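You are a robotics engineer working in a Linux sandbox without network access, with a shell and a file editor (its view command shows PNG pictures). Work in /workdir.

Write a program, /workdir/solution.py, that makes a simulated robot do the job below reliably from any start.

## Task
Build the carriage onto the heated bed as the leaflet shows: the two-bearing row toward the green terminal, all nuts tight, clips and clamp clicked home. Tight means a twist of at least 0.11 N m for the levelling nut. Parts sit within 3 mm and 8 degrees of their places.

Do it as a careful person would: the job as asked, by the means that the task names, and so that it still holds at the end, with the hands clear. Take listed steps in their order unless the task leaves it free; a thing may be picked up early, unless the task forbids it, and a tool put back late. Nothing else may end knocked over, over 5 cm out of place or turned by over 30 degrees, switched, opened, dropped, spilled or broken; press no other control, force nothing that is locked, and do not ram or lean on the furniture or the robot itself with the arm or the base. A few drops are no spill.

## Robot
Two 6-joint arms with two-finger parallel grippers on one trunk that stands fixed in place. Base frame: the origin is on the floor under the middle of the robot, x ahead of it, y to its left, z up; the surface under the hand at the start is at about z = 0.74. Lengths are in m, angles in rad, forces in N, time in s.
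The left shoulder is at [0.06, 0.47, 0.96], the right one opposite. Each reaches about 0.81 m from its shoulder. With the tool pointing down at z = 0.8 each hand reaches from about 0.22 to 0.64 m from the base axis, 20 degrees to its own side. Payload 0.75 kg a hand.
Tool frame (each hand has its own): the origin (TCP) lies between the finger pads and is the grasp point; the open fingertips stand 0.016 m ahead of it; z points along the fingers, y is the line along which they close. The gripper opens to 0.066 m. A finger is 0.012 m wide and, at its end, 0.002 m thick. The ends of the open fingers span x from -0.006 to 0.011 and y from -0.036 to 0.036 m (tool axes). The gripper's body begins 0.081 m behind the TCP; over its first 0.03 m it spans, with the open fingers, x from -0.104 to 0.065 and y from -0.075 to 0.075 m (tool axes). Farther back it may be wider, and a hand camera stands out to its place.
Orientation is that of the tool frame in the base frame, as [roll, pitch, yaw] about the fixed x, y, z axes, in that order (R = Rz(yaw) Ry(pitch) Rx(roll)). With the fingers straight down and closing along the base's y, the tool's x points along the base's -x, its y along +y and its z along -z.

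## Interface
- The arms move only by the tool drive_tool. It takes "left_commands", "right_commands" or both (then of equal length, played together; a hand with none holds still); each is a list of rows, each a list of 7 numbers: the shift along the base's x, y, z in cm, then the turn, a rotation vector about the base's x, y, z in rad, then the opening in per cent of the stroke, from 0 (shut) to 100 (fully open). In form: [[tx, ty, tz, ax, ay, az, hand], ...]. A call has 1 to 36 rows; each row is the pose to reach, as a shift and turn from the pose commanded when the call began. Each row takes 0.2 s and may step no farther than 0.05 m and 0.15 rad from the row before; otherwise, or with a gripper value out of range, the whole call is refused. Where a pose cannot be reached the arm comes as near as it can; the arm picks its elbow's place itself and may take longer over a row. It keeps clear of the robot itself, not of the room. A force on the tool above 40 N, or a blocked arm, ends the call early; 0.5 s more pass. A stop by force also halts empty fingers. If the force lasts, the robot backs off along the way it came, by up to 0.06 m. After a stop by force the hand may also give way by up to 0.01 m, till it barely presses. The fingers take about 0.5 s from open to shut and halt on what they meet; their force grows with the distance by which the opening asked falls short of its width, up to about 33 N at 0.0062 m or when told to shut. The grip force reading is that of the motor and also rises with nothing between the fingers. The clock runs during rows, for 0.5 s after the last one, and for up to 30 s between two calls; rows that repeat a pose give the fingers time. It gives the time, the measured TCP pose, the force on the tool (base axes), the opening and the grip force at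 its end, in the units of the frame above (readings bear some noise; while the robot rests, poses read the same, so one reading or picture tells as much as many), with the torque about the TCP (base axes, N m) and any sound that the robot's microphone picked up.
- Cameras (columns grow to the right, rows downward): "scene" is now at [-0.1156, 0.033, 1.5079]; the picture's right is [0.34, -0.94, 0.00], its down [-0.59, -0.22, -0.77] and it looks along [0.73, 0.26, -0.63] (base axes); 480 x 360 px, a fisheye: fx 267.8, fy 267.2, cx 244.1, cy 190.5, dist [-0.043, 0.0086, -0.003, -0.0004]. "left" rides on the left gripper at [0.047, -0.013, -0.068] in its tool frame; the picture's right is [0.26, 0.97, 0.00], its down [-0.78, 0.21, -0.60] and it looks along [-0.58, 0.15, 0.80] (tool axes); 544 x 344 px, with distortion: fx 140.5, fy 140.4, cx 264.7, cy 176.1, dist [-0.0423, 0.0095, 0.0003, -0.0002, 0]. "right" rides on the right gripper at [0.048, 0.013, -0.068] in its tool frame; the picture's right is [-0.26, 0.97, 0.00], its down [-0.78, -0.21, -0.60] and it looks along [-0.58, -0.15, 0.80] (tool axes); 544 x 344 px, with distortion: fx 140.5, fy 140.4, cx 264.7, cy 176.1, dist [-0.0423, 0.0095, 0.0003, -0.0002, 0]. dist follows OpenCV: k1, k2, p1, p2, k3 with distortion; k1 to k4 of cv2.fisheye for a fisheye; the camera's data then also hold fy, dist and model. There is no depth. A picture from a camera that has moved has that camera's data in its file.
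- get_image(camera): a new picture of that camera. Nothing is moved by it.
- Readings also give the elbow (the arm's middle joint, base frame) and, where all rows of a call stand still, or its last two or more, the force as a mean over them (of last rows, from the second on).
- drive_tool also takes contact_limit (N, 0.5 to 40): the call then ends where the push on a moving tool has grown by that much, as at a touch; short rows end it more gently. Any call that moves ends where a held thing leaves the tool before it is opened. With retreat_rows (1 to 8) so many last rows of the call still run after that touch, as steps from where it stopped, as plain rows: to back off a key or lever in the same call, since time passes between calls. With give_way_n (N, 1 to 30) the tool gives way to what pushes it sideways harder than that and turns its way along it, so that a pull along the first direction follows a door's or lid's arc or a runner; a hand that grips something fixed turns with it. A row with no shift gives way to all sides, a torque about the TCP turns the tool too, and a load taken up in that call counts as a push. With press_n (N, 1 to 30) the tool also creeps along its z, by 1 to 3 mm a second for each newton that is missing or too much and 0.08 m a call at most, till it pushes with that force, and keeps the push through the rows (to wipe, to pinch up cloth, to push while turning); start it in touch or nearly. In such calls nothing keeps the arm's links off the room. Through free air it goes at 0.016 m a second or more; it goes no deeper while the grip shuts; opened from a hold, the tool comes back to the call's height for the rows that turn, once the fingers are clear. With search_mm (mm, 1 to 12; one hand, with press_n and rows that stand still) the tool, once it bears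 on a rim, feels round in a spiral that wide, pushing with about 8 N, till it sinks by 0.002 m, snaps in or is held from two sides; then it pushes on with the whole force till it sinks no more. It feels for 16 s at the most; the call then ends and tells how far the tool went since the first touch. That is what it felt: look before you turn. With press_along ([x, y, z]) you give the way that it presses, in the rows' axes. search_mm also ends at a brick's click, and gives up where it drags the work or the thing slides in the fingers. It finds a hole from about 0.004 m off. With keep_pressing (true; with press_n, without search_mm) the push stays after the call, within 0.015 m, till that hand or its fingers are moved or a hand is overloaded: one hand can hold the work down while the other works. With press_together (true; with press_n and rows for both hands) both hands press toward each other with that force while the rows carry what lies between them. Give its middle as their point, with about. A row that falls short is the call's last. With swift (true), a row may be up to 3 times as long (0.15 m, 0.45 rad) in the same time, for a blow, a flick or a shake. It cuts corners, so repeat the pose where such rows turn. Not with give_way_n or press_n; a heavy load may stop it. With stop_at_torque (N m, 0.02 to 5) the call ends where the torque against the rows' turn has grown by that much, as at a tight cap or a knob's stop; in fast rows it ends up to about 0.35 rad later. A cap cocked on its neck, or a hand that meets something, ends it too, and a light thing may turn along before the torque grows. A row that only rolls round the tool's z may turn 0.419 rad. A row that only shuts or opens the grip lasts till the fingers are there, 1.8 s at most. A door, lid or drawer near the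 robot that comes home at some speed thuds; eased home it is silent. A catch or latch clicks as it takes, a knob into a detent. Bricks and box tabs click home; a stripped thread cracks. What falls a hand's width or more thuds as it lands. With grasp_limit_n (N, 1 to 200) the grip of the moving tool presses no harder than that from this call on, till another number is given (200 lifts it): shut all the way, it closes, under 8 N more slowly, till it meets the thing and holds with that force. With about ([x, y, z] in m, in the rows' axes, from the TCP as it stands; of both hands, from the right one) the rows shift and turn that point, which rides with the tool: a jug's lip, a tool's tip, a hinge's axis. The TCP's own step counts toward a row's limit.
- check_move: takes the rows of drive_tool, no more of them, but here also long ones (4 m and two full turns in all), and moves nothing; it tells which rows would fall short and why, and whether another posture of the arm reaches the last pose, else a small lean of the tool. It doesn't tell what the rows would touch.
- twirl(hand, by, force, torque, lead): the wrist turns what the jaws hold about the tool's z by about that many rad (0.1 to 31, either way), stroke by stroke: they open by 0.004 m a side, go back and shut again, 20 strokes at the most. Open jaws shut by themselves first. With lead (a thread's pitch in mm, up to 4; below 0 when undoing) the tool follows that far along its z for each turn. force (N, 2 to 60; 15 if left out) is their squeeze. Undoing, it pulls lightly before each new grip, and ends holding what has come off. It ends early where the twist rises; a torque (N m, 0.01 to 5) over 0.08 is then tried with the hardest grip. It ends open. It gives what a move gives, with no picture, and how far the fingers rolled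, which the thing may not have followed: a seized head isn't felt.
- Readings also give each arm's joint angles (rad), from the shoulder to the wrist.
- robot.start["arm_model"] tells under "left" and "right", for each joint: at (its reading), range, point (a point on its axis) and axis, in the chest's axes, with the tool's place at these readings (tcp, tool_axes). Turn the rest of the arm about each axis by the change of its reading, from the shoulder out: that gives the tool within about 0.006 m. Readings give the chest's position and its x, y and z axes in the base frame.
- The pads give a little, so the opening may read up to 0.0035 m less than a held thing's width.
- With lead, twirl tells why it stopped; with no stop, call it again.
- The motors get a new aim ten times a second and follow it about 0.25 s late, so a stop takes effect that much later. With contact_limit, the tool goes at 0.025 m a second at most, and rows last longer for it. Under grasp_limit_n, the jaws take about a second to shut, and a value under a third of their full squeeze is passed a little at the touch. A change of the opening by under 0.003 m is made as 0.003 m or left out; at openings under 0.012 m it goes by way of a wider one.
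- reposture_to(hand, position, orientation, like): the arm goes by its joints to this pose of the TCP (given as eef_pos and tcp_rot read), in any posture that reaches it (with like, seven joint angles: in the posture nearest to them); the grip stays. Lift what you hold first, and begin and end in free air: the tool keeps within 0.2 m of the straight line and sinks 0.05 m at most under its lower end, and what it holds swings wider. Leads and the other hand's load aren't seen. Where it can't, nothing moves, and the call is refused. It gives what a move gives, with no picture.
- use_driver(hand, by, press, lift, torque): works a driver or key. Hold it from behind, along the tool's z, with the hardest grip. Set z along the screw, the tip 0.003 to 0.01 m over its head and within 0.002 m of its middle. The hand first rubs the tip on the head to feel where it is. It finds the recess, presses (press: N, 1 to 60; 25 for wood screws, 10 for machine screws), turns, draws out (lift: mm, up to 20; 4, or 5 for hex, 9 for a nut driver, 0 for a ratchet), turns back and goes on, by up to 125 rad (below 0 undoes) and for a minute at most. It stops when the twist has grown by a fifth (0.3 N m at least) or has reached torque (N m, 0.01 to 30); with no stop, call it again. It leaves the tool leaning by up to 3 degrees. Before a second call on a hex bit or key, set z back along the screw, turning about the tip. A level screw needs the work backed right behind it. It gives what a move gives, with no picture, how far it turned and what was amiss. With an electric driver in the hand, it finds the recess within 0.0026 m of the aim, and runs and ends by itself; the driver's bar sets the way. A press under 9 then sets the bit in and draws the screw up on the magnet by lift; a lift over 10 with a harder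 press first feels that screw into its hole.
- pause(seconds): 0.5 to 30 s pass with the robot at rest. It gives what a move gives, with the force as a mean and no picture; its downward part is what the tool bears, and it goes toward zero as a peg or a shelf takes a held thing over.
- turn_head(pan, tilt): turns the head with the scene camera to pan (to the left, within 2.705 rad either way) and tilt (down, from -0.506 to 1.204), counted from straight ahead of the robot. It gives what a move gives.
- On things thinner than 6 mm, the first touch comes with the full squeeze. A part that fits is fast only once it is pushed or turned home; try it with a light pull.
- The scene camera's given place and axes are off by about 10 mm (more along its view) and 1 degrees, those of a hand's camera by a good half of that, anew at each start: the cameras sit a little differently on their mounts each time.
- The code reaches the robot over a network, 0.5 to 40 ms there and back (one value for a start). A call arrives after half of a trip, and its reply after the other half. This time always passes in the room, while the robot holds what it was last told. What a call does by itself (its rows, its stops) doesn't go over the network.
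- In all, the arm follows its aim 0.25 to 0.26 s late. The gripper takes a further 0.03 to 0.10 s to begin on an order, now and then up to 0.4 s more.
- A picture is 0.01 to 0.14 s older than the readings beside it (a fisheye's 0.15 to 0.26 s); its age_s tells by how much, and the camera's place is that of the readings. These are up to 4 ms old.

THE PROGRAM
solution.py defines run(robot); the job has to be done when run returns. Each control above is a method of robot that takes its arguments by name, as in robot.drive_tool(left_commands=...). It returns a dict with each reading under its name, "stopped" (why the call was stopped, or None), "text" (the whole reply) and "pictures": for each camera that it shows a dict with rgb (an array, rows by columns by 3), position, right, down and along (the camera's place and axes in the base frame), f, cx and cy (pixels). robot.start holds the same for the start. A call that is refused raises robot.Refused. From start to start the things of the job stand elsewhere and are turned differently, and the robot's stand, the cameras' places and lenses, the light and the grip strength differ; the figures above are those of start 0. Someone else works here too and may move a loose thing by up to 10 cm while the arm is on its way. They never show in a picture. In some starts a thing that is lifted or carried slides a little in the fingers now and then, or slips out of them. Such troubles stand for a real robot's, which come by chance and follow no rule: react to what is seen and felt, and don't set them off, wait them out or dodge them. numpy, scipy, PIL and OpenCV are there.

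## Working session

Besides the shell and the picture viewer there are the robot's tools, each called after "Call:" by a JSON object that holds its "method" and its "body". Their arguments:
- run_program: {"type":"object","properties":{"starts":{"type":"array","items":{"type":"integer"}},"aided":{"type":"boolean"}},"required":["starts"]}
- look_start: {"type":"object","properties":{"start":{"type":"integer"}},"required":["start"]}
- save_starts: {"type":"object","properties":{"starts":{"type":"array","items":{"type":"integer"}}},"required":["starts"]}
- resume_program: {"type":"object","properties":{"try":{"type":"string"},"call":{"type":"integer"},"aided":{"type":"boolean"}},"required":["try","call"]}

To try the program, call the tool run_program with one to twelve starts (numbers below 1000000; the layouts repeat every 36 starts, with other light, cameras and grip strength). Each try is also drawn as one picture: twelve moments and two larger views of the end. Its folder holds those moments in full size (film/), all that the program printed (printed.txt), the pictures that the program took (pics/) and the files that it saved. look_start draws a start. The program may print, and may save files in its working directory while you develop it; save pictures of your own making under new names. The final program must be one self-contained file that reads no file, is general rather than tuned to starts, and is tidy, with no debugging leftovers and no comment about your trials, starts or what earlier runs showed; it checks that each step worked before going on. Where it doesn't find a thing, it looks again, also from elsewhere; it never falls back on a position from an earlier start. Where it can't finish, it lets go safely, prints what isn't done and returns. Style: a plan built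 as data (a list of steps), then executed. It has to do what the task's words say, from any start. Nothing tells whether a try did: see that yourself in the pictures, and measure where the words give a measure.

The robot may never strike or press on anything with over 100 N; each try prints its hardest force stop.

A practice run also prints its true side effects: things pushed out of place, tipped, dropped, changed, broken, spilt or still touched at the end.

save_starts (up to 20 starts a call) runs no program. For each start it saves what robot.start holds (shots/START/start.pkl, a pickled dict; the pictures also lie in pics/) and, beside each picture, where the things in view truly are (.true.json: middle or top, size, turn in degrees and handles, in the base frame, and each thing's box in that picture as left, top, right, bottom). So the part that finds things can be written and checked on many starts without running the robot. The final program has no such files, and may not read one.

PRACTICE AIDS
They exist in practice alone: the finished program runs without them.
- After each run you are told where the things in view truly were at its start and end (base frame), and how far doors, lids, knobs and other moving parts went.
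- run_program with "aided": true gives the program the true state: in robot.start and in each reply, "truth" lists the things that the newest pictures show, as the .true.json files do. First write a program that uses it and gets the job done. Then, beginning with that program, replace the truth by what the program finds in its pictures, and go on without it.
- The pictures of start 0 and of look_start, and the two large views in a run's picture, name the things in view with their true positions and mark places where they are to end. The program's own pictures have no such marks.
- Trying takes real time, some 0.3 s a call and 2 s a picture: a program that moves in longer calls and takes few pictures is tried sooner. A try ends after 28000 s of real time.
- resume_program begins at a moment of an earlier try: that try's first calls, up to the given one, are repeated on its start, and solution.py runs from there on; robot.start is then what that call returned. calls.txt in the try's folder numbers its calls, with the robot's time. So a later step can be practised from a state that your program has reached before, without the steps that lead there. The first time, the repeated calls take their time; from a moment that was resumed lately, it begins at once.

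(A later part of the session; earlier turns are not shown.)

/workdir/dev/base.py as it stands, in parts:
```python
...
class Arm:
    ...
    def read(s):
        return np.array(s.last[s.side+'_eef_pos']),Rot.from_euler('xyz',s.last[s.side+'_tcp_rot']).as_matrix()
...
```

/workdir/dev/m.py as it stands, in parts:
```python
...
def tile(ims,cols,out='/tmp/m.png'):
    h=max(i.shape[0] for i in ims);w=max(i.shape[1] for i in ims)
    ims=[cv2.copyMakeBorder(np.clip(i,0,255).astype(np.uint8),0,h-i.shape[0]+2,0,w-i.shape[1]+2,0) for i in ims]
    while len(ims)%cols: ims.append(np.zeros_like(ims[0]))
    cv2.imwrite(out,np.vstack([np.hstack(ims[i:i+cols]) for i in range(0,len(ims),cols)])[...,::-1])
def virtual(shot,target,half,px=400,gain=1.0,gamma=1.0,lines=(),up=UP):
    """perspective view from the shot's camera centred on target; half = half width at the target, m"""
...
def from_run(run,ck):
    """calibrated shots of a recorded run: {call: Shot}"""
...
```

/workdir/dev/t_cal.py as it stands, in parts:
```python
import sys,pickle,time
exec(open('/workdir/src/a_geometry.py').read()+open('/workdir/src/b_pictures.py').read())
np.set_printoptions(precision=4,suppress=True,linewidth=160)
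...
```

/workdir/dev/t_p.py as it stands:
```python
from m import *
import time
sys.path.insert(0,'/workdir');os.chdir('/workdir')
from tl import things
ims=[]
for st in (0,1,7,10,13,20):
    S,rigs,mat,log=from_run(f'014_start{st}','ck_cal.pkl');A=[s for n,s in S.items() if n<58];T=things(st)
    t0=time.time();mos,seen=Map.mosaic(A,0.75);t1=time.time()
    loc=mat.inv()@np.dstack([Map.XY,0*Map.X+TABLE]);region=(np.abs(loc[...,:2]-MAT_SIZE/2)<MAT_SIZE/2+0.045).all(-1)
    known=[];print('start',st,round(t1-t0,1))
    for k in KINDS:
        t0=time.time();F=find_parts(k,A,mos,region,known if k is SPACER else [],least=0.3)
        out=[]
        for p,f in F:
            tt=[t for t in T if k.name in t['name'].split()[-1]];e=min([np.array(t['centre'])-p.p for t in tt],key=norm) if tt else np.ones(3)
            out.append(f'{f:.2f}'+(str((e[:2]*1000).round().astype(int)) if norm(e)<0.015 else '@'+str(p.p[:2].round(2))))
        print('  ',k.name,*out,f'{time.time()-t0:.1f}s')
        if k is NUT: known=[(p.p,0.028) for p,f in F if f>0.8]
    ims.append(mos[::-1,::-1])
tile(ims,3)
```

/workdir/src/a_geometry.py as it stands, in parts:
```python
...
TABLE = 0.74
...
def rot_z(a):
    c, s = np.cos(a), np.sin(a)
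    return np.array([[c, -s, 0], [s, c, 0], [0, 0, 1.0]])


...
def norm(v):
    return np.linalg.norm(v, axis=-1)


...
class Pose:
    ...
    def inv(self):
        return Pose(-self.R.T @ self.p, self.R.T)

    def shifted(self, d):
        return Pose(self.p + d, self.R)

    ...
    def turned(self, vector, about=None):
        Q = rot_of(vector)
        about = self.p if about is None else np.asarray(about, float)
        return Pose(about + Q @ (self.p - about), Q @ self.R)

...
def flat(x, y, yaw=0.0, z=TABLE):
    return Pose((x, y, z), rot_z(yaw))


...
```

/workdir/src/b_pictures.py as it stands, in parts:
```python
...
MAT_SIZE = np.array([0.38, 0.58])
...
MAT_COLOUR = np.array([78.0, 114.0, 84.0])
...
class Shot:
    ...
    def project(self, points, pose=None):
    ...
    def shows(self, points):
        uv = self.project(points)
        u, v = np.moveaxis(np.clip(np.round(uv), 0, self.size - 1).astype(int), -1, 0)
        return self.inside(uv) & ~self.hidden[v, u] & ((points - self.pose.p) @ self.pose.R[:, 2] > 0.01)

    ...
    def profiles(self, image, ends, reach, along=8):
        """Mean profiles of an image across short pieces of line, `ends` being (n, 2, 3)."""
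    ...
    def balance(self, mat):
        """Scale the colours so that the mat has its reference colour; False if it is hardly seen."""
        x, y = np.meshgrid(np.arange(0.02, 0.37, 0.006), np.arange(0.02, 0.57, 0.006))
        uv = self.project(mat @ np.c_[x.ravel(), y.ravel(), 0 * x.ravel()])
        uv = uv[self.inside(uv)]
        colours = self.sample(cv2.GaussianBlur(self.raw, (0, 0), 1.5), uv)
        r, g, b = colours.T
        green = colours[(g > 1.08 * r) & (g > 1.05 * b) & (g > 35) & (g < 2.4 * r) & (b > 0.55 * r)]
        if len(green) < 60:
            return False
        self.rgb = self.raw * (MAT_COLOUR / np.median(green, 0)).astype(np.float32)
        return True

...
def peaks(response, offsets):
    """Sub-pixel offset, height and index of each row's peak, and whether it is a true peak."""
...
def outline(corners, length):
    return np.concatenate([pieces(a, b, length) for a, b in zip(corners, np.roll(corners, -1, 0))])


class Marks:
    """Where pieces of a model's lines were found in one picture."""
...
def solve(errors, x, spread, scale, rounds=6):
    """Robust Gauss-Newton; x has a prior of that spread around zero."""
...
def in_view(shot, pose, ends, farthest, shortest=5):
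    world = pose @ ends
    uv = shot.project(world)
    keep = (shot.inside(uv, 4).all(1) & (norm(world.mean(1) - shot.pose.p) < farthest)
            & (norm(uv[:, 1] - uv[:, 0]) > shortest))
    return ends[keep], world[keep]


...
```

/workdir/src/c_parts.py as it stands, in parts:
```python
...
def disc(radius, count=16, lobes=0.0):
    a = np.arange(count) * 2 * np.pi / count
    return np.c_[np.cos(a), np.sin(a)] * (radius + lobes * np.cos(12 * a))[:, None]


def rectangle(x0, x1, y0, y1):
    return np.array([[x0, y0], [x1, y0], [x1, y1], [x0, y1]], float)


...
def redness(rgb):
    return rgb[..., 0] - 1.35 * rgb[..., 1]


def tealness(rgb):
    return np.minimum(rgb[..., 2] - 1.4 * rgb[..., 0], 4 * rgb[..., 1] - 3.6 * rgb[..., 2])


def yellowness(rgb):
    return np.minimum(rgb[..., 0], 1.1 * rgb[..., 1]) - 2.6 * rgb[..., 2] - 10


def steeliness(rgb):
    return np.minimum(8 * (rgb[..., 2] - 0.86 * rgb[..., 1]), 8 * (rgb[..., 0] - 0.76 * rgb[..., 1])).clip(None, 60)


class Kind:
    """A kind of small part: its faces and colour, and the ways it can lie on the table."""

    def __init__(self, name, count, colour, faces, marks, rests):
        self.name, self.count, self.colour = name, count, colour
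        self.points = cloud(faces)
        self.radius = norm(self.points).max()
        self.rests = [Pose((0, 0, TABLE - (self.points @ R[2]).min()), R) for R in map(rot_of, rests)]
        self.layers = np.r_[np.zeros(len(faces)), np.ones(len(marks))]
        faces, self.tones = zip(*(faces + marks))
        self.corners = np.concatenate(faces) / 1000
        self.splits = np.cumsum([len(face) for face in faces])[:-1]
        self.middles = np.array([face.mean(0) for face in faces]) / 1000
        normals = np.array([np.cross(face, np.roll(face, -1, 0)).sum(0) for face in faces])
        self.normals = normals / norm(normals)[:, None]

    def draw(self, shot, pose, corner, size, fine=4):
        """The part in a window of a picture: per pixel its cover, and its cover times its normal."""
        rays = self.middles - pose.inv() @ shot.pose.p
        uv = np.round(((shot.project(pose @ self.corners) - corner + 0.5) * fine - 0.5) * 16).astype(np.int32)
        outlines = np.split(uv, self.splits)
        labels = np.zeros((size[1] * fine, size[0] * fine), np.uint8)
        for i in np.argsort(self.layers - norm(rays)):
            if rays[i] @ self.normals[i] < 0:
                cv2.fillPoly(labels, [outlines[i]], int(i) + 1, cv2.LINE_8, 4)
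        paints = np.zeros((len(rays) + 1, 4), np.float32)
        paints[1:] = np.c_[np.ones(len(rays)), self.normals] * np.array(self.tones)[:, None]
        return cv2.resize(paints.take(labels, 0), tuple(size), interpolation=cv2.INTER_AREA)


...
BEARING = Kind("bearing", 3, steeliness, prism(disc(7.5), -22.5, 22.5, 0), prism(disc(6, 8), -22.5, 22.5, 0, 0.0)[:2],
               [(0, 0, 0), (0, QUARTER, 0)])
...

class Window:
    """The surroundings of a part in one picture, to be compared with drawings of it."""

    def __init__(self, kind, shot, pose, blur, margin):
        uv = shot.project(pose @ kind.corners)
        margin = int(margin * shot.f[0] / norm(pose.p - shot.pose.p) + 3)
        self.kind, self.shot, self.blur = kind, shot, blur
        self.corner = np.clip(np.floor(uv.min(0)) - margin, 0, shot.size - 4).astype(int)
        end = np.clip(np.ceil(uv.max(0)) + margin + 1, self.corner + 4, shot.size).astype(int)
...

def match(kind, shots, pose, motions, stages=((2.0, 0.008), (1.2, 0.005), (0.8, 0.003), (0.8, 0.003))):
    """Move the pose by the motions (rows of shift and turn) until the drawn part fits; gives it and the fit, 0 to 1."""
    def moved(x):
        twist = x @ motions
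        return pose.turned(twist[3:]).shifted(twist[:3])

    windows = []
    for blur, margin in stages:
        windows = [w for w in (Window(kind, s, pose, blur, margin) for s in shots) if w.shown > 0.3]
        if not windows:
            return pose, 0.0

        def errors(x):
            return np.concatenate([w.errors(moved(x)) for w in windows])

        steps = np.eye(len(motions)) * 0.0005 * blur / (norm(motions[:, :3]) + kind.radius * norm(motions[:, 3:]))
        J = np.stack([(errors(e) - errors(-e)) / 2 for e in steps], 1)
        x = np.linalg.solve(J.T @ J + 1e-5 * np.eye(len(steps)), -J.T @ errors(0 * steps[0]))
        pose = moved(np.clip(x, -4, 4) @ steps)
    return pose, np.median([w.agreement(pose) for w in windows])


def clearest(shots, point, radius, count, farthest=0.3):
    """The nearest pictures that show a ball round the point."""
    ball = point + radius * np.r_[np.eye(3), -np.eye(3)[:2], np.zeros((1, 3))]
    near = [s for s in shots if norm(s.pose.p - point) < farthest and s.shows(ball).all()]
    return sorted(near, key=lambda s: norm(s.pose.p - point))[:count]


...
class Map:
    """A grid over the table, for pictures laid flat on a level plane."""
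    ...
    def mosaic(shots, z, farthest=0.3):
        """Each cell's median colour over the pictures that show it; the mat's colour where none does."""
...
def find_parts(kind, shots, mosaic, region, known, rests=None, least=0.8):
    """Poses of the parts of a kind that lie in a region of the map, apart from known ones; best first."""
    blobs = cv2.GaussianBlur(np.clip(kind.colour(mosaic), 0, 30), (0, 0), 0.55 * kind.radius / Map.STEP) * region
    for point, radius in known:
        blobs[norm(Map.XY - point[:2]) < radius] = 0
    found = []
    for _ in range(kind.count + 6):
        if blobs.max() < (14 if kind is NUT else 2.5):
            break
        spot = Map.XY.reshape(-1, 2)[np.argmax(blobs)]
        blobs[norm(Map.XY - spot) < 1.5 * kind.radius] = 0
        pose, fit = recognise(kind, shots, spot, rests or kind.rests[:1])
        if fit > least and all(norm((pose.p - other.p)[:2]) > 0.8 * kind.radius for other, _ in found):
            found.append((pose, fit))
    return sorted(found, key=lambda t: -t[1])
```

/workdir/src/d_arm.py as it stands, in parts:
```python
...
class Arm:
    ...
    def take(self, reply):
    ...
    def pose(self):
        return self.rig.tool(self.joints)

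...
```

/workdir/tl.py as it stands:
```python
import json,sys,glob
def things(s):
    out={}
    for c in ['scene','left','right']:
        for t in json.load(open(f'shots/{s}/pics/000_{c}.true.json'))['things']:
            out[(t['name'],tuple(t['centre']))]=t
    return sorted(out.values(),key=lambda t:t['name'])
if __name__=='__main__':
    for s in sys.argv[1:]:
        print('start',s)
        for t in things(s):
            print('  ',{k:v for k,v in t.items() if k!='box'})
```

View /tmp/m.png

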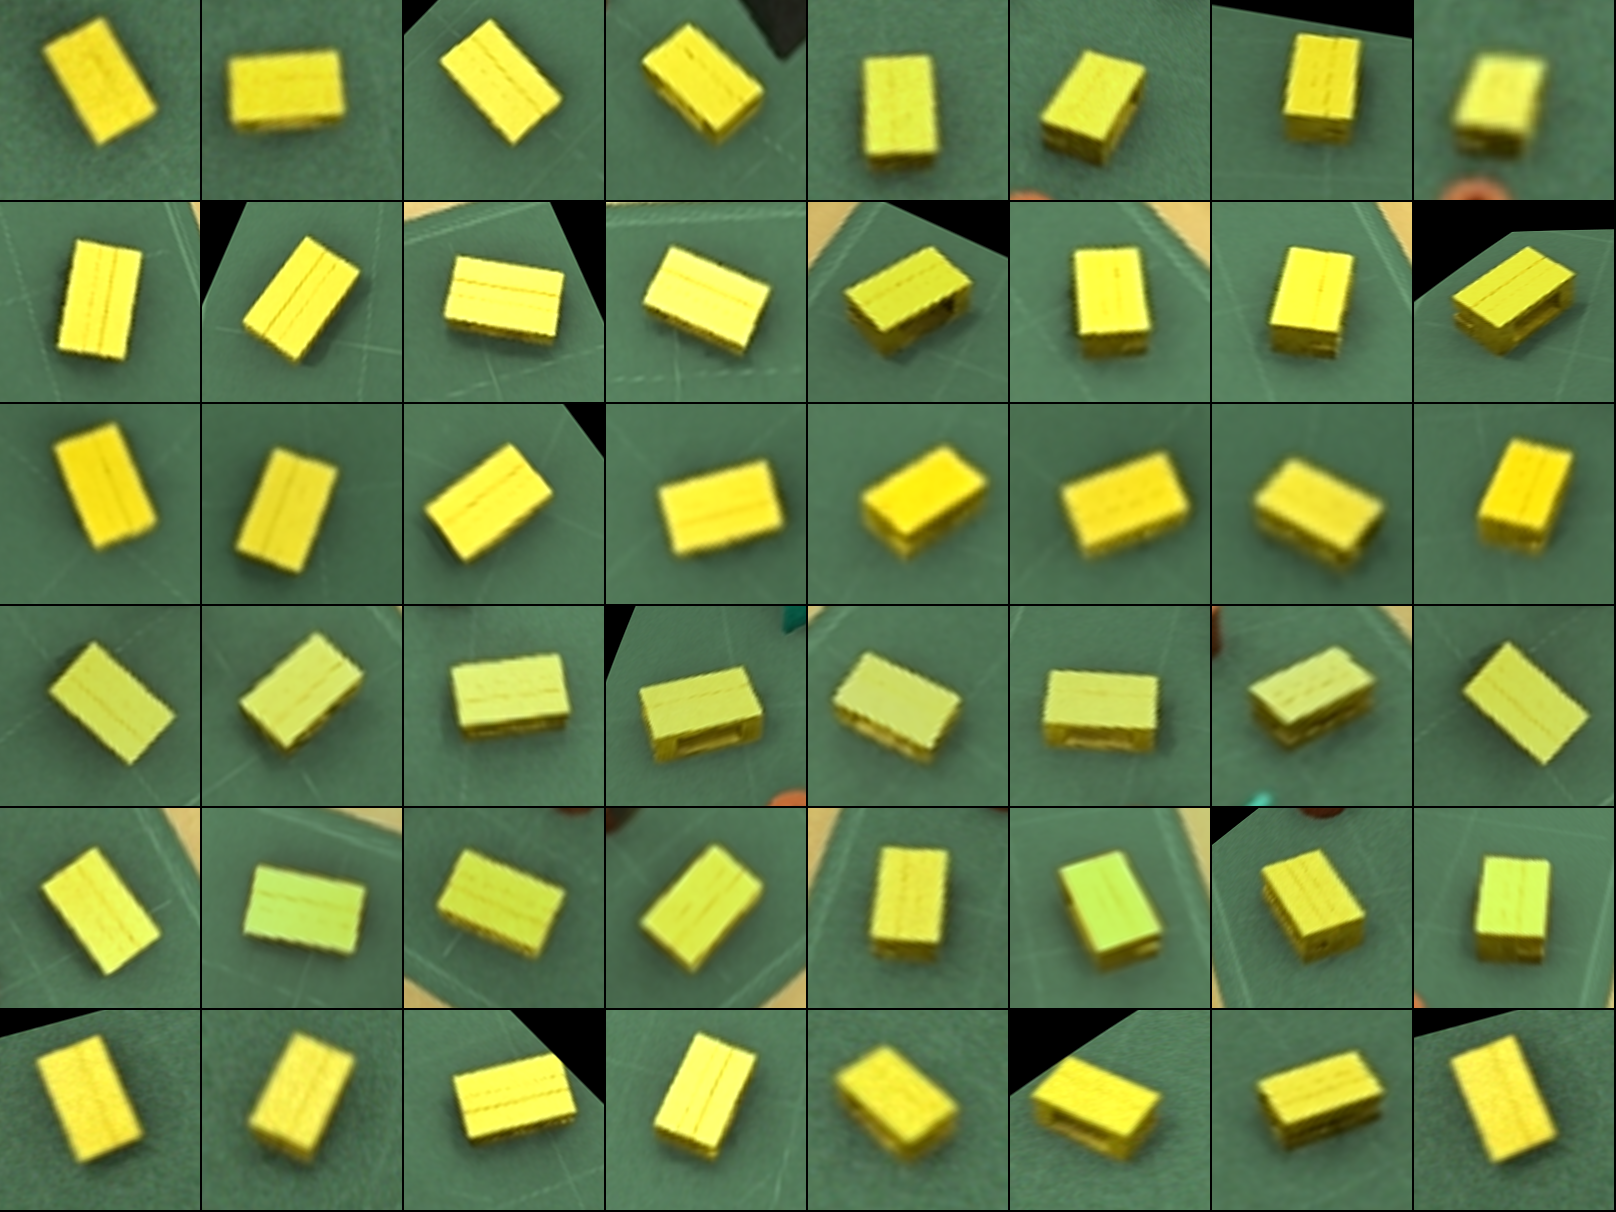

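```bash
cd /workdir && python3 - <<'EOF'
p='/workdir/src/b_pictures.py';s=open(p).read()
s=s.replace('''        self.rgb = self.raw * (MAT_COLOUR / np.median(green, 0)).astype(np.float32)
''','''        gain = (MAT_COLOUR / np.median(green, 0)).astype(np.float32)
        self.rgb = self.raw * (gain + (gain.max() - gain) * np.clip((self.raw - 235) / 15, 0, 1))
''')
open(p,'w').write(s)
p='/workdir/src/c_parts.py';s=open(p).read()
a=s.index('def yellowness');b=s.index('class Kind')
s=s[:a]+'''def yellowness(rgb):
    return np.minimum(rgb[..., 0], 3 * rgb[..., 1] - 2 * rgb[..., 0]) - 1.5 * rgb[..., 2]


def greyness(rgb):
    r, g, b = np.moveaxis(rgb, -1, 0)
    return 4 * np.minimum(b - 0.76 * g, r - 0.84 * g)


'''+s[b:]
s=s.replace('steeliness','greyness')
s=s.replace('''        self.layers = np.r_[np.zeros(len(faces)), np.ones(len(marks))]
        faces, self.tones = zip(*(faces + marks))
''','''        self.layers = np.r_[np.zeros(len(faces)), np.ones(len(marks))]
        faces, tones = zip(*(faces + marks))
''')
s=s.replace('''        self.normals = normals / norm(normals)[:, None]
''','''        self.normals = normals / norm(normals)[:, None]
        shades = np.eye(len(faces)) if colour is greyness else np.c_[np.ones(len(faces)), self.normals] * np.c_[list(tones)]
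        self.paints = np.pad(np.c_[np.ones(len(faces)), shades], ((1, 0), (0, 0))).astype(np.float32)
''')
s=s.replace("per pixel its cover, and its cover times its normal.","per pixel its cover, then the terms of its shading.")
s=s.replace('''        paints = np.zeros((len(rays) + 1, 4), np.float32)
        paints[1:] = np.c_[np.ones(len(rays)), self.normals] * np.array(self.tones)[:, None]
        return cv2.resize(paints.take(labels, 0), tuple(size), interpolation=cv2.INTER_AREA)''','''        return cv2.resize(self.paints.take(labels, 0), tuple(size), interpolation=cv2.INTER_AREA)''')
a=s.index('class Window');b=s.index('def match(')
s=s[:a]+'''def blurred(image, sigma):
    return cv2.GaussianBlur(image.astype(np.float32), (0, 0), sigma).reshape(image.shape)


class Window:
    """The surroundings of a part in one picture, to be compared with drawings of it."""

    def __init__(self, kind, shot, pose, blur, margin):
        uv = shot.project(pose @ kind.corners)
        margin = int(margin * shot.f[0] / norm(pose.p - shot.pose.p) + 3)
        self.kind, self.shot, self.blur = kind, shot, blur
        self.corner = np.clip(np.floor(uv.min(0)) - margin, 0, shot.size - 4).astype(int)
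        end = np.clip(np.ceil(uv.max(0)) + margin + 1, self.corner + 4, shot.size).astype(int)
        self.size, cut = end - self.corner, np.s_[self.corner[1]:end[1], self.corner[0]:end[0]]
        hull = cv2.convexHull(np.round(uv - self.corner).astype(np.int32))
        inner = cv2.fillConvexPoly(np.zeros(self.size[::-1], np.uint8), hull, 1)
        score = kind.colour(shot.rgb[cut])
        if kind is BEARING:
            self.image, around, seen = shot.rgb[cut], cv2.erode(1 - inner, np.ones((3, 3))), ~shot.hidden[cut]
        else:
            self.image, around = score[..., None], cv2.dilate(score, np.ones((3, 3))) < 0
            seen = ~shot.hidden[cut] | (cv2.erode(score, np.ones((3, 3))) > 12)
        weight = [blurred(around[..., None] * a, 2) + 1e-3 * blurred(around[..., None] * a, 9) for a in (self.image, 1)]
        self.back = weight[0] / (weight[1] + 1e-9)
        self.shown = (seen * inner).sum() / max(cv2.contourArea(hull), inner.sum(), 1)
        self.used = (seen & (cv2.polylines(inner, [hull], True, 1, 2 * margin) > 0))[..., None]
        self.energy = (self.compare(self.back) ** 2).sum()
        self.scale = np.sqrt(self.energy + 20 * self.used.sum() + 1)

    def compare(self, drawn):
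        return blurred((np.maximum(drawn, 0) - np.maximum(self.image, 0)) * self.used, self.blur).ravel()

    def errors(self, pose):
        drawn = blurred(self.kind.draw(self.shot, pose, self.corner, self.size), 0.7)
        behind = (1 - drawn[..., :1]) * self.back
        used = self.used[..., 0] & (drawn[..., 0] > 0.3)
        A = drawn[used, 1:].astype(float)
        shading = np.linalg.solve(A.T @ A + 0.5 * np.eye(A.shape[1]), A.T @ (self.image - behind)[used])
        return self.compare(drawn[..., 1:] @ shading + behind) / self.scale

    def agreement(self, pose):
        return (self.energy / self.scale ** 2 - (self.errors(pose) ** 2).sum()) / max(self.energy / self.scale ** 2, 0.7)


'''+s[b:]
s=s.replace("stages=((2.0, 0.008), (1.2, 0.005), (0.8, 0.003), (0.8, 0.003))","stages=((2.0, 0.008), (1.2, 0.005), (0.7, 0.003), (0.7, 0.003))")
open(p,'w').write(s)
EOF
cd dev && sed -i 's/    ims.append(mos.*//; s/^tile.*//' t_p.py && python3 t_p.py | cut -c1-200
```

```text
start 0 0.5
   nut 0.99[-6 -5] 0.99[-6 -2] 0.99[-7 -3] 0.2s
   spacer 0.95[-5 -3] 0.94[-5 -2] 0.93[-3 -2] 0.92[-5 -3] 0.63@[ 0.62 -0.19] 0.48@[ 0.72 -0.03] 0.37@[ 0.7  -0.06] 0.2s
   clip 0.97[-4 -3] 0.84[-7 -5] 0.64[-5 -2] 0.45@[0.36 0.14] 0.8s
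   clamp 0.98@[0.4  0.03] 0.33@[0.41 0.06] 0.7s
   bearing 0.92@[0.56 0.37] 0.87@[0.6  0.37] 0.86@[0.33 0.37] 0.85@[0.46 0.37] 0.84@[0.37 0.37] 0.48@[0.49 0.37] 0.31@[0.49 0.22] 1.8s
start 1 0.4
   nut 0.99[2 4] 0.99[0 4] 0.99[1 6] 0.99[1 5] 0.2s
   spacer 0.95[-1  4] 0.95[0 5] 0.94[-1  5] 0.94[-2  4] 0.57@[ 0.57 -0.12] 0.52@[ 0.55 -0.15] 0.51@[ 0.61 -0.17] 0.45@[ 0.56 -0.14] 0.3s
   clip 0.95[2 6] 0.95[0 5] 0.81[1 0] 0.41[  2 -13] 1.0s
   clamp 0.99@[0.33 0.01] 0.35@[ 0.31 -0.01] 1.2s
   bearing 0.90@[0.52 0.46] 0.88@[0.59 0.34] 0.84@[0.56 0.46] 0.84@[0.59 0.45] 0.80@[0.59 0.28] 0.75@[0.41 0.45] 0.66@[0.57 0.37] 0.64@[0.38 0.46] 1.0s
start 7 0.4
   nut 0.99[8 1] 0.99[6 0] 0.99[7 0] 0.99[ 5 -1] 0.2s
   spacer 0.95[ 4 -1] 0.94[ 4 -1] 0.94[ 4 -1] 0.93[ 4 -1] 0.91@[ 0.71 -0.09] 0.75@[ 0.64 -0.15] 0.73@[ 0.63 -0.17] 0.58@[ 0.64 -0.16] 0.49@[ 0.54 -0.2 ] 0.45@[ 0.54 -0.18] 0.3s
   clip 0.97[ 3 -1] 0.97[ 5 -1] 0.95[ 5 -1] 0.63@[ 0.29 -0.06] 0.8s
   clamp 0.98@[0.35 0.21] 0.32@[0.35 0.2 ] 0.5s
   bearing 0.89@[0.33 0.37] 0.84@[0.37 0.37] 0.75@[0.55 0.2 ] 0.74@[0.54 0.37] 0.70@[ 0.71 -0.04] 0.48@[0.5  0.37] 1.7s
start 10 0.4
   nut 0.99[4 0] 0.99[3 1] 0.99[4 0] 0.99[4 1] 0.2s
   spacer 0.94[5 1] 0.94[5 2] 0.93[4 1] 0.92[5 1] 0.58@[ 0.58 -0.32] 0.53@[ 0.59 -0.3 ] 0.45@[ 0.59 -0.31] 0.41@[ 0.55 -0.19] 0.38@[ 0.63 -0.23] 0.3s
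   clip 0.98[5 1] 0.97[5 1] 0.46[11 -2] 0.34@[ 0.42 -0.05] 0.7s
   clamp 0.98@[ 0.33 -0.05] 0.33@[ 0.31 -0.06] 0.6s
   bearing 0.83@[0.61 0.32] 2.1s
start 13 0.4
   nut 0.99[5 3] 0.99[5 4] 0.98[4 4] 0.2s
   spacer 0.95[4 3] 0.94[4 4] 0.93[2 4] 0.92[4 3] 0.72@[ 0.68 -0.15] 0.54@[ 0.59 -0.14] 0.48@[ 0.6  -0.12] 0.46@[ 0.68 -0.14] 0.43@[ 0.56 -0.21] 0.3s
   clip 0.98[4 4] 0.97@[0.43 0.33] 0.97[3 3] 0.72@[0.43 0.31] 0.7s
   clamp 0.97[4 3] 0.5s
   bearing 0.83@[0.59 0.41] 0.82@[0.55 0.41] 0.72@[0.37 0.41] 0.68@[0.57 0.21] 0.66@[0.52 0.42] 0.61@[0.55 0.29] 1.5s
start 20 0.4
   nut 0.99[-1 -1] 0.99[-1 -1] 0.99[-1 -1] 0.98[-1 -1] 0.2s
   spacer 0.93[-1  0] 0.93[0 0] 0.92[0 0] 0.92[-1  0] 0.90@[ 0.67 -0.32] 0.54@[ 0.59 -0.27] 0.48@[ 0.55 -0.35] 0.44@[ 0.6  -0.26] 0.43@[ 0.42 -0.37] 0.36@[ 0.52 -0.25] 0.2s
   clip 0.98[0 0] 0.96[-1 -1] 0.95[0 1] 0.43@[ 0.44 -0.24] 0.9s
   clamp 0.97@[ 0.31 -0.02] 0.45@[ 0.28 -0.02] 0.6s
   bearing 0.83@[0.47 0.27] 0.83@[0.39 0.27] 0.77@[0.56 0.27] 0.56@[0.47 0.19] 0.42@[0.49 0.1 ] 3.2s
```

```bash
cd /workdir && cp src/c_parts.py /tmp/c_score.py && python3 - <<'EOF'
p='/workdir/src/c_parts.py';s=open(p).read()
a=s.index('class Window');b=s.index('def match(')
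s=s[:a]+'''def fill_in(image, known):
    """The image smoothed over its known pixels and carried on into the others."""
    total, weight = (blurred(known * a, 1.5) + 1e-3 * blurred(known * a, 8) for a in (image, 1))
    return total / (weight + 1e-9)


class Window:
    """The surroundings of a part in one picture, to be compared with drawings of it."""

    def __init__(self, kind, shot, pose, blur, margin):
        uv = shot.project(pose @ kind.corners)
        margin = int(margin * shot.f[0] / norm(pose.p - shot.pose.p) + 3)
        self.kind, self.shot, self.blur = kind, shot, blur
        self.corner = np.clip(np.floor(uv.min(0)) - margin, 0, shot.size - 4).astype(int)
        end = np.clip(np.ceil(uv.max(0)) + margin + 1, self.corner + 4, shot.size).astype(int)
        self.size, cut = end - self.corner, np.s_[self.corner[1]:end[1], self.corner[0]:end[0]]
        self.image, seen = shot.rgb[cut], ~shot.hidden[cut]
        hull = cv2.convexHull(np.round(uv - self.corner).astype(np.int32))
        inner = cv2.fillConvexPoly(np.zeros(self.size[::-1], np.uint8), hull, 1)
        part = inner if kind is BEARING else (kind.colour(self.image) > 0).astype(np.uint8)
        if kind is not BEARING:
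            seen = seen | (cv2.erode(part, np.ones((3, 3))) > 0)
        if blur < 1:
            part = part | (kind.draw(shot, pose, self.corner, self.size)[..., 0] > 0.3)
        around = 1 - cv2.dilate(part, np.ones((3, 3)))[..., None]
        self.back = fill_in(self.image, around)
        unrest = fill_in(((self.image - self.back) ** 2).mean(2, keepdims=True), around)
        self.shown = (seen * inner).sum() / max(cv2.contourArea(hull), inner.sum(), 1)
        self.used = (seen * cv2.polylines(inner, [hull], True, 1, 2 * margin))[..., None] / np.sqrt(1 + unrest / 150)
        self.energy = (self.compare(self.back) ** 2).sum() + 30 * self.used.sum() + 1

    def compare(self, drawn):
        return blurred((drawn - self.image) * self.used, self.blur).ravel()

    def errors(self, pose):
        drawn = blurred(self.kind.draw(self.shot, pose, self.corner, self.size), 0.7)
        behind = (1 - drawn[..., :1]) * self.back
        used = (self.used[..., 0] > 0) & (drawn[..., 0] > 0.3)
        A = drawn[used, 1:].astype(float)
        shading = np.linalg.solve(A.T @ A + 0.5 * np.eye(A.shape[1]), A.T @ (self.image - behind)[used])
        self.colour = A.sum(0) @ shading / (drawn[used, 0].sum() + 1)
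        return self.compare(drawn[..., 1:] @ shading + behind) / np.sqrt(self.energy)

    def agreement(self, pose):
        explained = (self.compare(self.back) ** 2).sum() / self.energy - (self.errors(pose) ** 2).sum()
        return explained * np.clip(self.kind.colour(self.colour) / 12, 0, 1)


'''+s[b:]
open(p,'w').write(s)
EOF
cd dev && python3 t_p.py | cut -c1-200 | grep -v bearing
```

```text
start 0 0.5
   nut 0.95[-6 -5] 0.89[-5 -2] 0.81[-7 -3] 0.2s
   spacer 0.96[-5 -3] 0.95[-3 -2] 0.95[-5 -2] 0.94[-4 -3] 0.65@[ 0.62 -0.19] 0.41@[ 0.71 -0.02] 0.3s
   clip 0.95[-4 -3] 0.93[-7 -5] 1.0s
   clamp 0.99@[0.4  0.03] 0.42@[0.41 0.06] 0.34@[0.4  0.01] 0.9s
start 1 0.4
   nut 0.95[2 4] 0.93[1 5] 0.91[0 4] 0.91[1 4] 0.3s
   spacer 0.97[-1  4] 0.96[0 5] 0.96[-1  5] 0.95[-2  4] 0.42@[ 0.57 -0.12] 0.4s
   clip 0.97[2 5] 0.95[-1  4] 0.84[0 5] 0.39[  8 -12] 1.5s
   clamp 0.99@[0.33 0.01] 0.75@[0.67 0.11] 1.6s
start 7 0.4
   nut 0.95[7 0] 0.95[6 0] 0.93[9 1] 0.86[ 5 -1] 0.2s
   spacer 0.96[4 0] 0.96[ 4 -1] 0.93[4 0] 0.93[ 4 -1] 0.85@[ 0.71 -0.09] 0.72@[ 0.64 -0.15] 0.55@[ 0.54 -0.2 ] 0.54@[ 0.63 -0.16] 0.35@[ 0.62 -0.18] 0.30@[ 0.54 -0.18] 0.3s
   clip 0.93[4 0] 0.93[ 5 -1] 0.78[5 0] 1.0s
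   clamp 0.99@[0.35 0.21] 0.36@[0.36 0.23] 0.31@[0.35 0.19] 0.7s
start 10 0.4
   nut 0.95[4 0] 0.95[4 1] 0.93[4 0] 0.87[3 0] 0.2s
   spacer 0.96[5 1] 0.96[5 1] 0.96[5 2] 0.95[5 2] 0.41@[ 0.41 -0.33] 0.41@[ 0.59 -0.3 ] 0.37@[ 0.59 -0.31] 0.3s
   clip 0.96[5 1] 0.86[4 1] 0.9s
   clamp 0.99@[ 0.33 -0.05] 0.7s
start 13 0.4
   nut 0.95[4 4] 0.90[5 4] 0.81[5 3] 0.2s
   spacer 0.97[4 3] 0.96[4 4] 0.95[4 3] 0.94[2 4] 0.61@[ 0.68 -0.15] 0.54@[ 0.59 -0.14] 0.51@[ 0.6  -0.13] 0.49@[ 0.68 -0.14] 0.3s
   clip 0.95[4 4] 0.95@[0.43 0.33] 0.93[3 3] 0.51@[0.43 0.31] 0.9s
   clamp 0.99[4 3] 0.6s
start 20 0.4
   nut 0.94[-1 -1] 0.94[-1 -1] 0.93[-1  0] 0.81[-1  0] 0.2s
   spacer 0.96[0 0] 0.95[-1  1] 0.94[-1  0] 0.94[-1  0] 0.58@[ 0.59 -0.27] 0.46@[ 0.6  -0.26] 0.3s
   clip 0.94[0 0] 0.94[-1 -1] 0.81[0 1] 1.1s
   clamp 0.99@[ 0.31 -0.02] 0.38@[ 0.28 -0.02] 0.37@[ 0.32 -0.03] 0.8s
```

```bash
cd /workdir/dev && cat > t_c.py <<'EOF'
from m import *
ims=[]
for st,c in ((0,(0.56,-0.248)),(0,(0.502,-0.264)),(10,(0.70,-0.316)),(7,(0.318,-0.066)),(20,(0.442,-0.265))):
    S,rigs,mat,log=from_run(f'014_start{st}','ck_cal.pkl');A=[s for n,s in S.items() if n<58]
    c=np.r_[c,0.747]
    B=clearest(A,c,0.014,4);B=(B*4)[:4]
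    print([round(norm(s.pose.p-c),2) for s in B])
    for s in B:
        u,v=s.project(c).round().astype(int);im=s.rgb[max(v-25,0):v+25,max(u-25,0):u+25]
        ims+=[cv2.resize(im,None,fx=4,fy=4,interpolation=0),cv2.resize(np.dstack([tealness(im)*4+0]*3),None,fx=4,fy=4,interpolation=0)]
tile(ims,8)
EOF
python3 t_c.py
```

```text
[np.float64(0.19), np.float64(0.26), np.float64(0.26), np.float64(0.29)]
[np.float64(0.19), np.float64(0.22), np.float64(0.23), np.float64(0.25)]
[np.float64(0.28), np.float64(0.28), np.float64(0.28), np.float64(0.28)]
[np.float64(0.19), np.float64(0.2), np.float64(0.22), np.float64(0.23)]
[np.float64(0.2), np.float64(0.2), np.float64(0.22), np.float64(0.22)]
```

View /tmp/m.png

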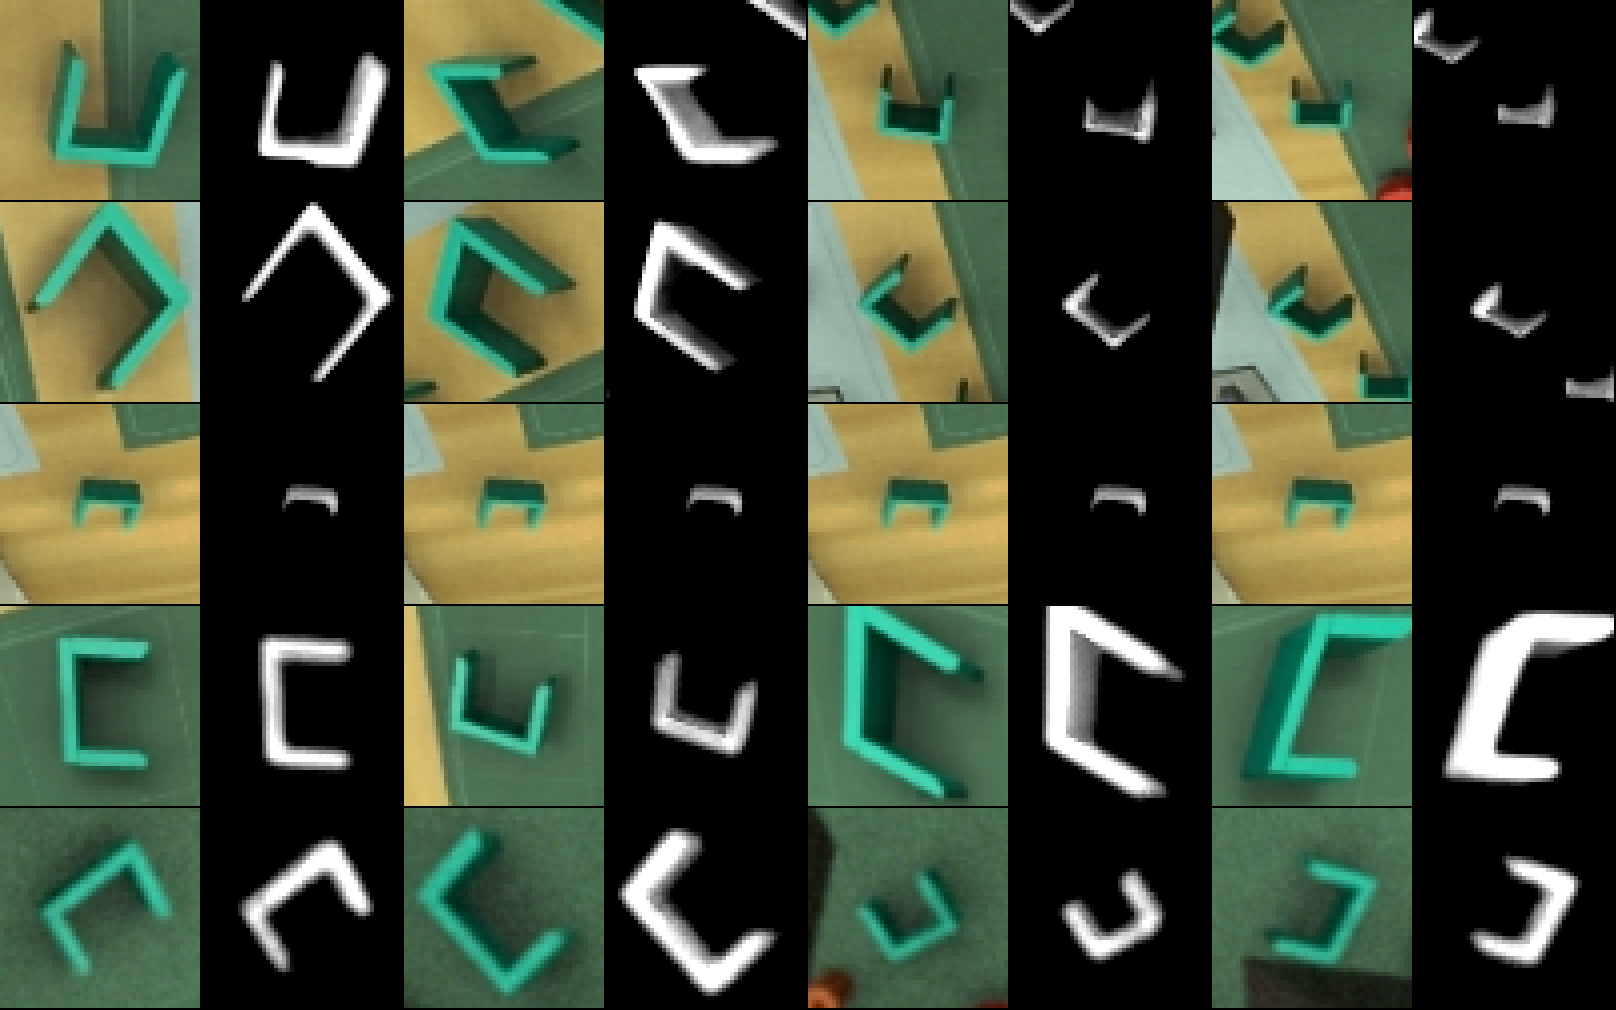

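```bash
cd /workdir && cp /tmp/c_score.py src/c_parts.py && python3 - <<'EOF'
p='/workdir/src/c_parts.py';s=open(p).read()
s=s.replace("    return np.minimum(rgb[..., 2] - 1.4 * rgb[..., 0], 4 * rgb[..., 1] - 3.6 * rgb[..., 2])",
"    r, g, b = np.moveaxis(rgb, -1, 0)\n    return np.minimum((g + b) / 2 - 1.45 * r, 4 * g - 3.6 * b)")
s=s.replace("    return rgb[..., 0] - 1.35 * rgb[..., 1]","    r, g, b = np.moveaxis(rgb, -1, 0)\n    return r - 1.35 * g")
s=s.replace("    return np.minimum(rgb[..., 0], 3 * rgb[..., 1] - 2 * rgb[..., 0]) - 1.5 * rgb[..., 2]","    r, g, b = np.moveaxis(rgb, -1, 0)\n    return np.minimum(r, 3 * g - 2 * r) - 1.5 * b")
s=s.replace("self.size), 0.7)","self.size), 0.7 if self.kind is BEARING else 1.0)")
s=s.replace('''    return sorted(found, key=lambda t: -t[1])''','''    return sorted(found, key=lambda t: -t[1])


# ---------------------------------------------------------------- the bed, the plate and the bearings' rack

SCREWS = np.array([[-0.07, -0.07, 0], [0.07, -0.07, 0], [0.07, 0.07, 0], [-0.07, 0.07, 0]])
CRADLES = np.array([[-0.03, 0.031, 0], [0.03, 0.031, 0], [0, -0.031, 0]])
TERMINAL = rectangle(-15, 15, 70, 82)
H_OUTLINE = np.array([[57, -47.5], [57, -83], [83, -83], [83, 83], [57, 83], [57, 47.5]])
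CROSS_OUTLINE = np.array([[10, -11], [10, -4], [26, -4], [26, 4], [10, 4], [10, 11]])


def greenness(rgb):
    r, g, b = np.moveaxis(rgb, -1, 0)
    return np.minimum(g - 1.7 * b, g - 1.5 * r)


def lightness(rgb):
    return np.clip(greyness(rgb) / 20, 0, 1) * np.clip((rgb[..., 1] - 85) / 25, 0, 1)


def darkness(rgb):
    return np.clip(greyness(rgb) / 8 + 0.5, 0, 1) * np.clip((115 - rgb[..., 1]) / 25, 0, 1)


class Board:
    """A flat thing: patches (outline in mm, colour test, weight) to find it by, and edges to fit it by."""

    def __init__(self, name, top, patches, edges):
        self.name, self.top, self.patches = name, top, patches
        self.edges = np.concatenate([outline(np.c_[corners, np.full(len(corners), z)] / 1000, 0.012) for corners, z in edges])

    def locate(self, mosaic, region):
        """The best matching place in a mosaic, and how well it matches (0 to 1)."""
        tests = {test: test(mosaic).clip(0, 1).astype(np.float32) for _, test, _ in self.patches}
        best, half = (None, 0.0), 68
        for yaw in np.radians(np.arange(0, 360, 4)):
            stencils = {test: np.zeros((2 * half + 1,) * 2, np.float32) for test in tests}
            for corners, test, weight in self.patches:
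                cells = (corners @ rot_z(yaw)[:2, :2].T / 1000 / Map.STEP + half)[:, ::-1]
                cv2.fillPoly(stencils[test], [np.round(cells * 16).astype(np.int32)], weight, cv2.LINE_8, 4)
            total = sum(stencil.clip(0).sum() for stencil in stencils.values())
            fit = sum(cv2.filter2D(tests[t], -1, stencils[t], borderType=cv2.BORDER_CONSTANT) for t in tests) * region / total
            if fit.max() > best[1]:
                best = (flat(*Map.XY.reshape(-1, 2)[np.argmax(fit)], yaw, self.top), fit.max())
        return best

    def marks(self, shot, pose, reach):
        """Where the picture shows the edges that face away from the camera or lie right under it."""
        ends, world = in_view(shot, pose, self.edges, 0.26, 3)
        outward = np.cross(world[:, 1] - world[:, 0], pose.R[:, 2])
        facing = ((shot.pose.p - world[:, 0]) * outward).sum(1) / norm(outward) / norm(shot.pose.p - world[:, 0])
        keep = shot.shows(world).all(1)
        ends, world, facing = ends[keep], world[keep], facing[keep]
        colours, offsets, normal = shot.profiles(np.sqrt(shot.rgb + 10), world, reach)
        offset, height, _, found = peaks(norm(gaussian_filter1d(colours, 1.5, axis=1, order=1)), offsets)
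        weight = np.minimum(height / 0.6, 1) * np.where(facing < 0.1, 1, 0.25)
        k = found & (height > 0.2)
        return Marks(shot, ends[k].mean(1), world[k].mean(1), offset[k], normal[k], weight[k])

    def fit(self, shots, pose, spread, reaches=(9, 5, 3, 2)):
        """Refine a pose within a spread (shift, turn); gives it and the share of the edges in view that fit."""
        def moved(x):
            return pose.turned(x[3:]).shifted(x[:3])

        def errors(x):
            return np.concatenate([m.errors(moved(x)) for m in marks])

        x = np.zeros(6)
        for reach in reaches:
            marks = [self.marks(shot, moved(x), reach) for shot in shots]
            if sum(len(m.uv) for m in marks) < 12:
                return pose, 0.0
            x, self.cov = solve(errors, x, np.maximum(spread, 1e-6), max(0.3, reach / 8), 4)
        self.last = marks
        expected = sum(shot.shows(in_view(shot, moved(x), self.edges, 0.26, 3)[1]).all(1).sum() for shot in shots)
        return moved(x), (np.abs(errors(x)) < 0.6).sum() / expected


PLATE_OUTLINE = np.r_[H_OUTLINE, -H_OUTLINE]
CRADLE_OUTLINES = [np.r_[CROSS_OUTLINE, -CROSS_OUTLINE] + 1000 * c[:2] for c in CRADLES]
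BED = Board("bed", TABLE + 0.003,
            [(rectangle(-96, 96, -96, 96), darkness, -1), (rectangle(-90, 90, -90, 90), darkness, 1), (TERMINAL, greenness, 10)],
            [(rectangle(-90, 90, -90, 90), 0)])
PLATE = Board("plate", TABLE + 0.018,
              [(rectangle(-89, 89, -89, 89), lightness, -0.5), (PLATE_OUTLINE, lightness, 1)]
              + [(c, lightness, -2) for c in CRADLE_OUTLINES] + [(c, darkness, 4) for c in CRADLE_OUTLINES],
              [(PLATE_OUTLINE, 0)] + [(disc(2.75, 4) + 1000 * s[:2], 0) for s in SCREWS[:0]])
RACK = Board("rack", TABLE + 0.005,
             [(rectangle(-72, 72, -34, 34), lightness, -1), (rectangle(-60, 60, -18, 18), lightness, 1)]
             + [(rectangle(x - 7, x + 7, -22, 22), lightness, 1) for x in (-40, 0, 40)],
             [(rectangle(-60, 60, -18, 18), 0)])
LEVEL = np.array([0.01, 0.01, 0, 0, 0, 0.1])''')
open(p,'w').write(s)
EOF
cd dev && python3 t_p.py | cut -c1-200 | grep clip; cat > t_b.py <<'EOF'
from m import *
import time
sys.path.insert(0,'/workdir');os.chdir('/workdir')
from tl import things
ims=[];out={}
for st in (0,1,7,10,13,20):
    S,rigs,mat,log=from_run(f'014_start{st}','ck_cal.pkl');A=[s for n,s in S.items() if n<58];T=things(st)
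    loc=mat.inv()@np.dstack([Map.XY,0*Map.X+TABLE]);region=(np.abs(loc[...,:2]-MAT_SIZE/2)<MAT_SIZE/2+0.02).all(-1)
    for B,nm in ((BED,'bed'),(PLATE,'plate'),(RACK,'linear')):
        t0=time.time();mos,seen=Map.mosaic(A,B.top);p0,f=B.locate(mos,region);t1=time.time()
        p,sh=B.fit(A,p0,LEVEL+[0,0,0.003,0,0,0]);t=[t for t in T if nm in t['name']];c=np.mean([u['centre'] for u in t],0)
        print(st,B.name,f'{f:.2f} {sh:.2f}',((c-p.p)*1000).round(1),p.p[2].round(4),np.degrees([p0.yaw,p.yaw]).round(1),t[0]['yaw'],((p.p-p0.p)*1000).round(1),f'{t1-t0:.1f} {time.time()-t1:.1f}s')
        out[st,B.name]=(p.p,p.R)
        if B is not BED and st in (0,1,13):
            for s in clearest(A,p.p,0.02,3): ims.append(virtual(s,p.p,0.11 if B is PLATE else 0.07,400,lines=[(p@B.edges,(255,0,255))]))
pickle.dump(out,open('/tmp/boards.pkl','wb'))
tile(ims,6)
EOF
python3 t_b.py
```

```text
   clip 0.98[-4 -3] 0.94[-7 -4] 0.94[-7 -5] 0.61@[ 0.63 -0.01] 0.46@[0.36 0.15] 1.0s
   clip 0.97[2 5] 0.97[0 5] 0.91[0 2] 0.75@[0.65 0.1 ] 0.72@[ 0.66 -0.15] 0.49[  2 -13] 0.48@[0.3  0.27] 1.2s
   clip 0.98[ 3 -1] 0.98[ 5 -1] 0.97[ 5 -1] 0.69@[0.58 0.03] 0.59@[0.43 0.27] 0.57@[ 0.36 -0.12] 0.53@[ 0.29 -0.06] 0.49@[0.38 0.27] 1.4s
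   clip 0.98[5 1] 0.98[5 1] 0.71[10 -2] 0.39@[ 0.42 -0.05] 0.38@[ 0.54 -0.13] 0.9s
   clip 0.99[4 4] 0.98[3 3] 0.98@[0.43 0.33] 0.72@[0.43 0.36] 0.72@[0.43 0.31] 0.70@[0.67 0.03] 0.43@[0.43 0.17] 0.38@[0.41 0.21] 1.4s
   clip 0.99[0 0] 0.98[-1  0] 0.97[0 1] 0.74@[ 0.31 -0.09] 0.68@[ 0.56 -0.07] 0.52@[ 0.44 -0.24] 0.52@[ 0.36 -0.09] 0.49@[0.35 0.09] 1.7s
0 bed 0.87 0.93 [-5.4 -4.2 17. ] 0.743 [-92.  -90.6] -91.0 [-1.6 -0.8  0. ] 1.3 0.2s
0 plate 0.88 0.93 [-3.5 -3.3  4.6] 0.7574 [-100. -101.] -101.0 [-0.5 -0.7 -0.6] 1.4 0.2s
0 rack 0.80 0.38 [-9.  -5.6  4.4] 0.7476 [20.  22.6] -158.0 [0.  1.  2.6] 0.8 0.2s
1 bed 0.88 0.99 [-0.   4.7 17. ] 0.743 [-88.  -89.6] -89.0 [-3.   0.3  0. ] 1.4 0.2s
1 plate 0.81 0.96 [-1.1  4.8  4.7] 0.7573 [-76.  -75.1] -75.0 [-0.9  0.2 -0.7] 1.3 0.1s
1 rack 0.78 0.68 [5.7 4.4 4.8] 0.7472 [4.  3.5] -176.0 [-1.   0.3  2.2] 0.9 0.2s
7 bed 0.88 0.89 [ 4.7 -0.2 16.8] 0.7432 [-92. -94.] -94.0 [-3.7  1.2  0.2] 1.2 0.2s
7 plate 0.85 0.96 [3.7 0.7 4.3] 0.7577 [-100.   -98.6] -98.0 [-0.7 -0.7 -0.3] 1.3 0.2s
7 rack 0.84 0.46 [ 2.4 -1.4  5.2] 0.7468 [172.  174.1] 174.0 [1.6 0.4 1.8] 0.8 0.2s
10 bed 0.89 0.91 [ 5.   0.8 16.9] 0.7431 [172.  171.9] 172.0 [1.  3.2 0.1] 1.3 0.2s
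10 plate 0.85 0.94 [5.4 0.2 4.7] 0.7573 [-84.  -82.5] -83.0 [-1.4  0.8 -0.7] 1.2 0.2s
10 rack 0.81 0.44 [0.  3.1 8. ] 0.744 [0.  2.4] -178.0 [ 1.  -1.5 -1. ] 0.9 0.2s
13 bed 0.88 0.93 [ 3.2  4.5 17.1] 0.7429 [-92.  -92.1] -92.0 [-1.2  0.5 -0.1] 1.2 0.2s
13 plate 0.81 0.99 [2.6 3.9 4.7] 0.7573 [-76. -74.] -74.0 [-1.6 -0.9 -0.7] 1.3 0.1s
13 rack 0.80 0.53 [0.5 3.1 4.8] 0.7472 [172.  174.8] 175.0 [0.5 1.5 2.2] 0.8 0.2s
20 bed 0.87 0.89 [-0.2 -0.1 17.1] 0.7429 [-80.  -77.6] -78.0 [-2.8 -1.9 -0.1] 1.3 0.2s
20 plate 0.89 0.91 [ 1.1 -0.7  4.6] 0.7574 [-80.  -79.9] -80.0 [-0.1 -0.3 -0.6] 1.3 0.1s
20 rack 0.76 0.52 [2.7 2.4 8.5] 0.7435 [172.  174.5] 174.0 [-4.7 -0.4 -1.5] 0.9 0.2s
```

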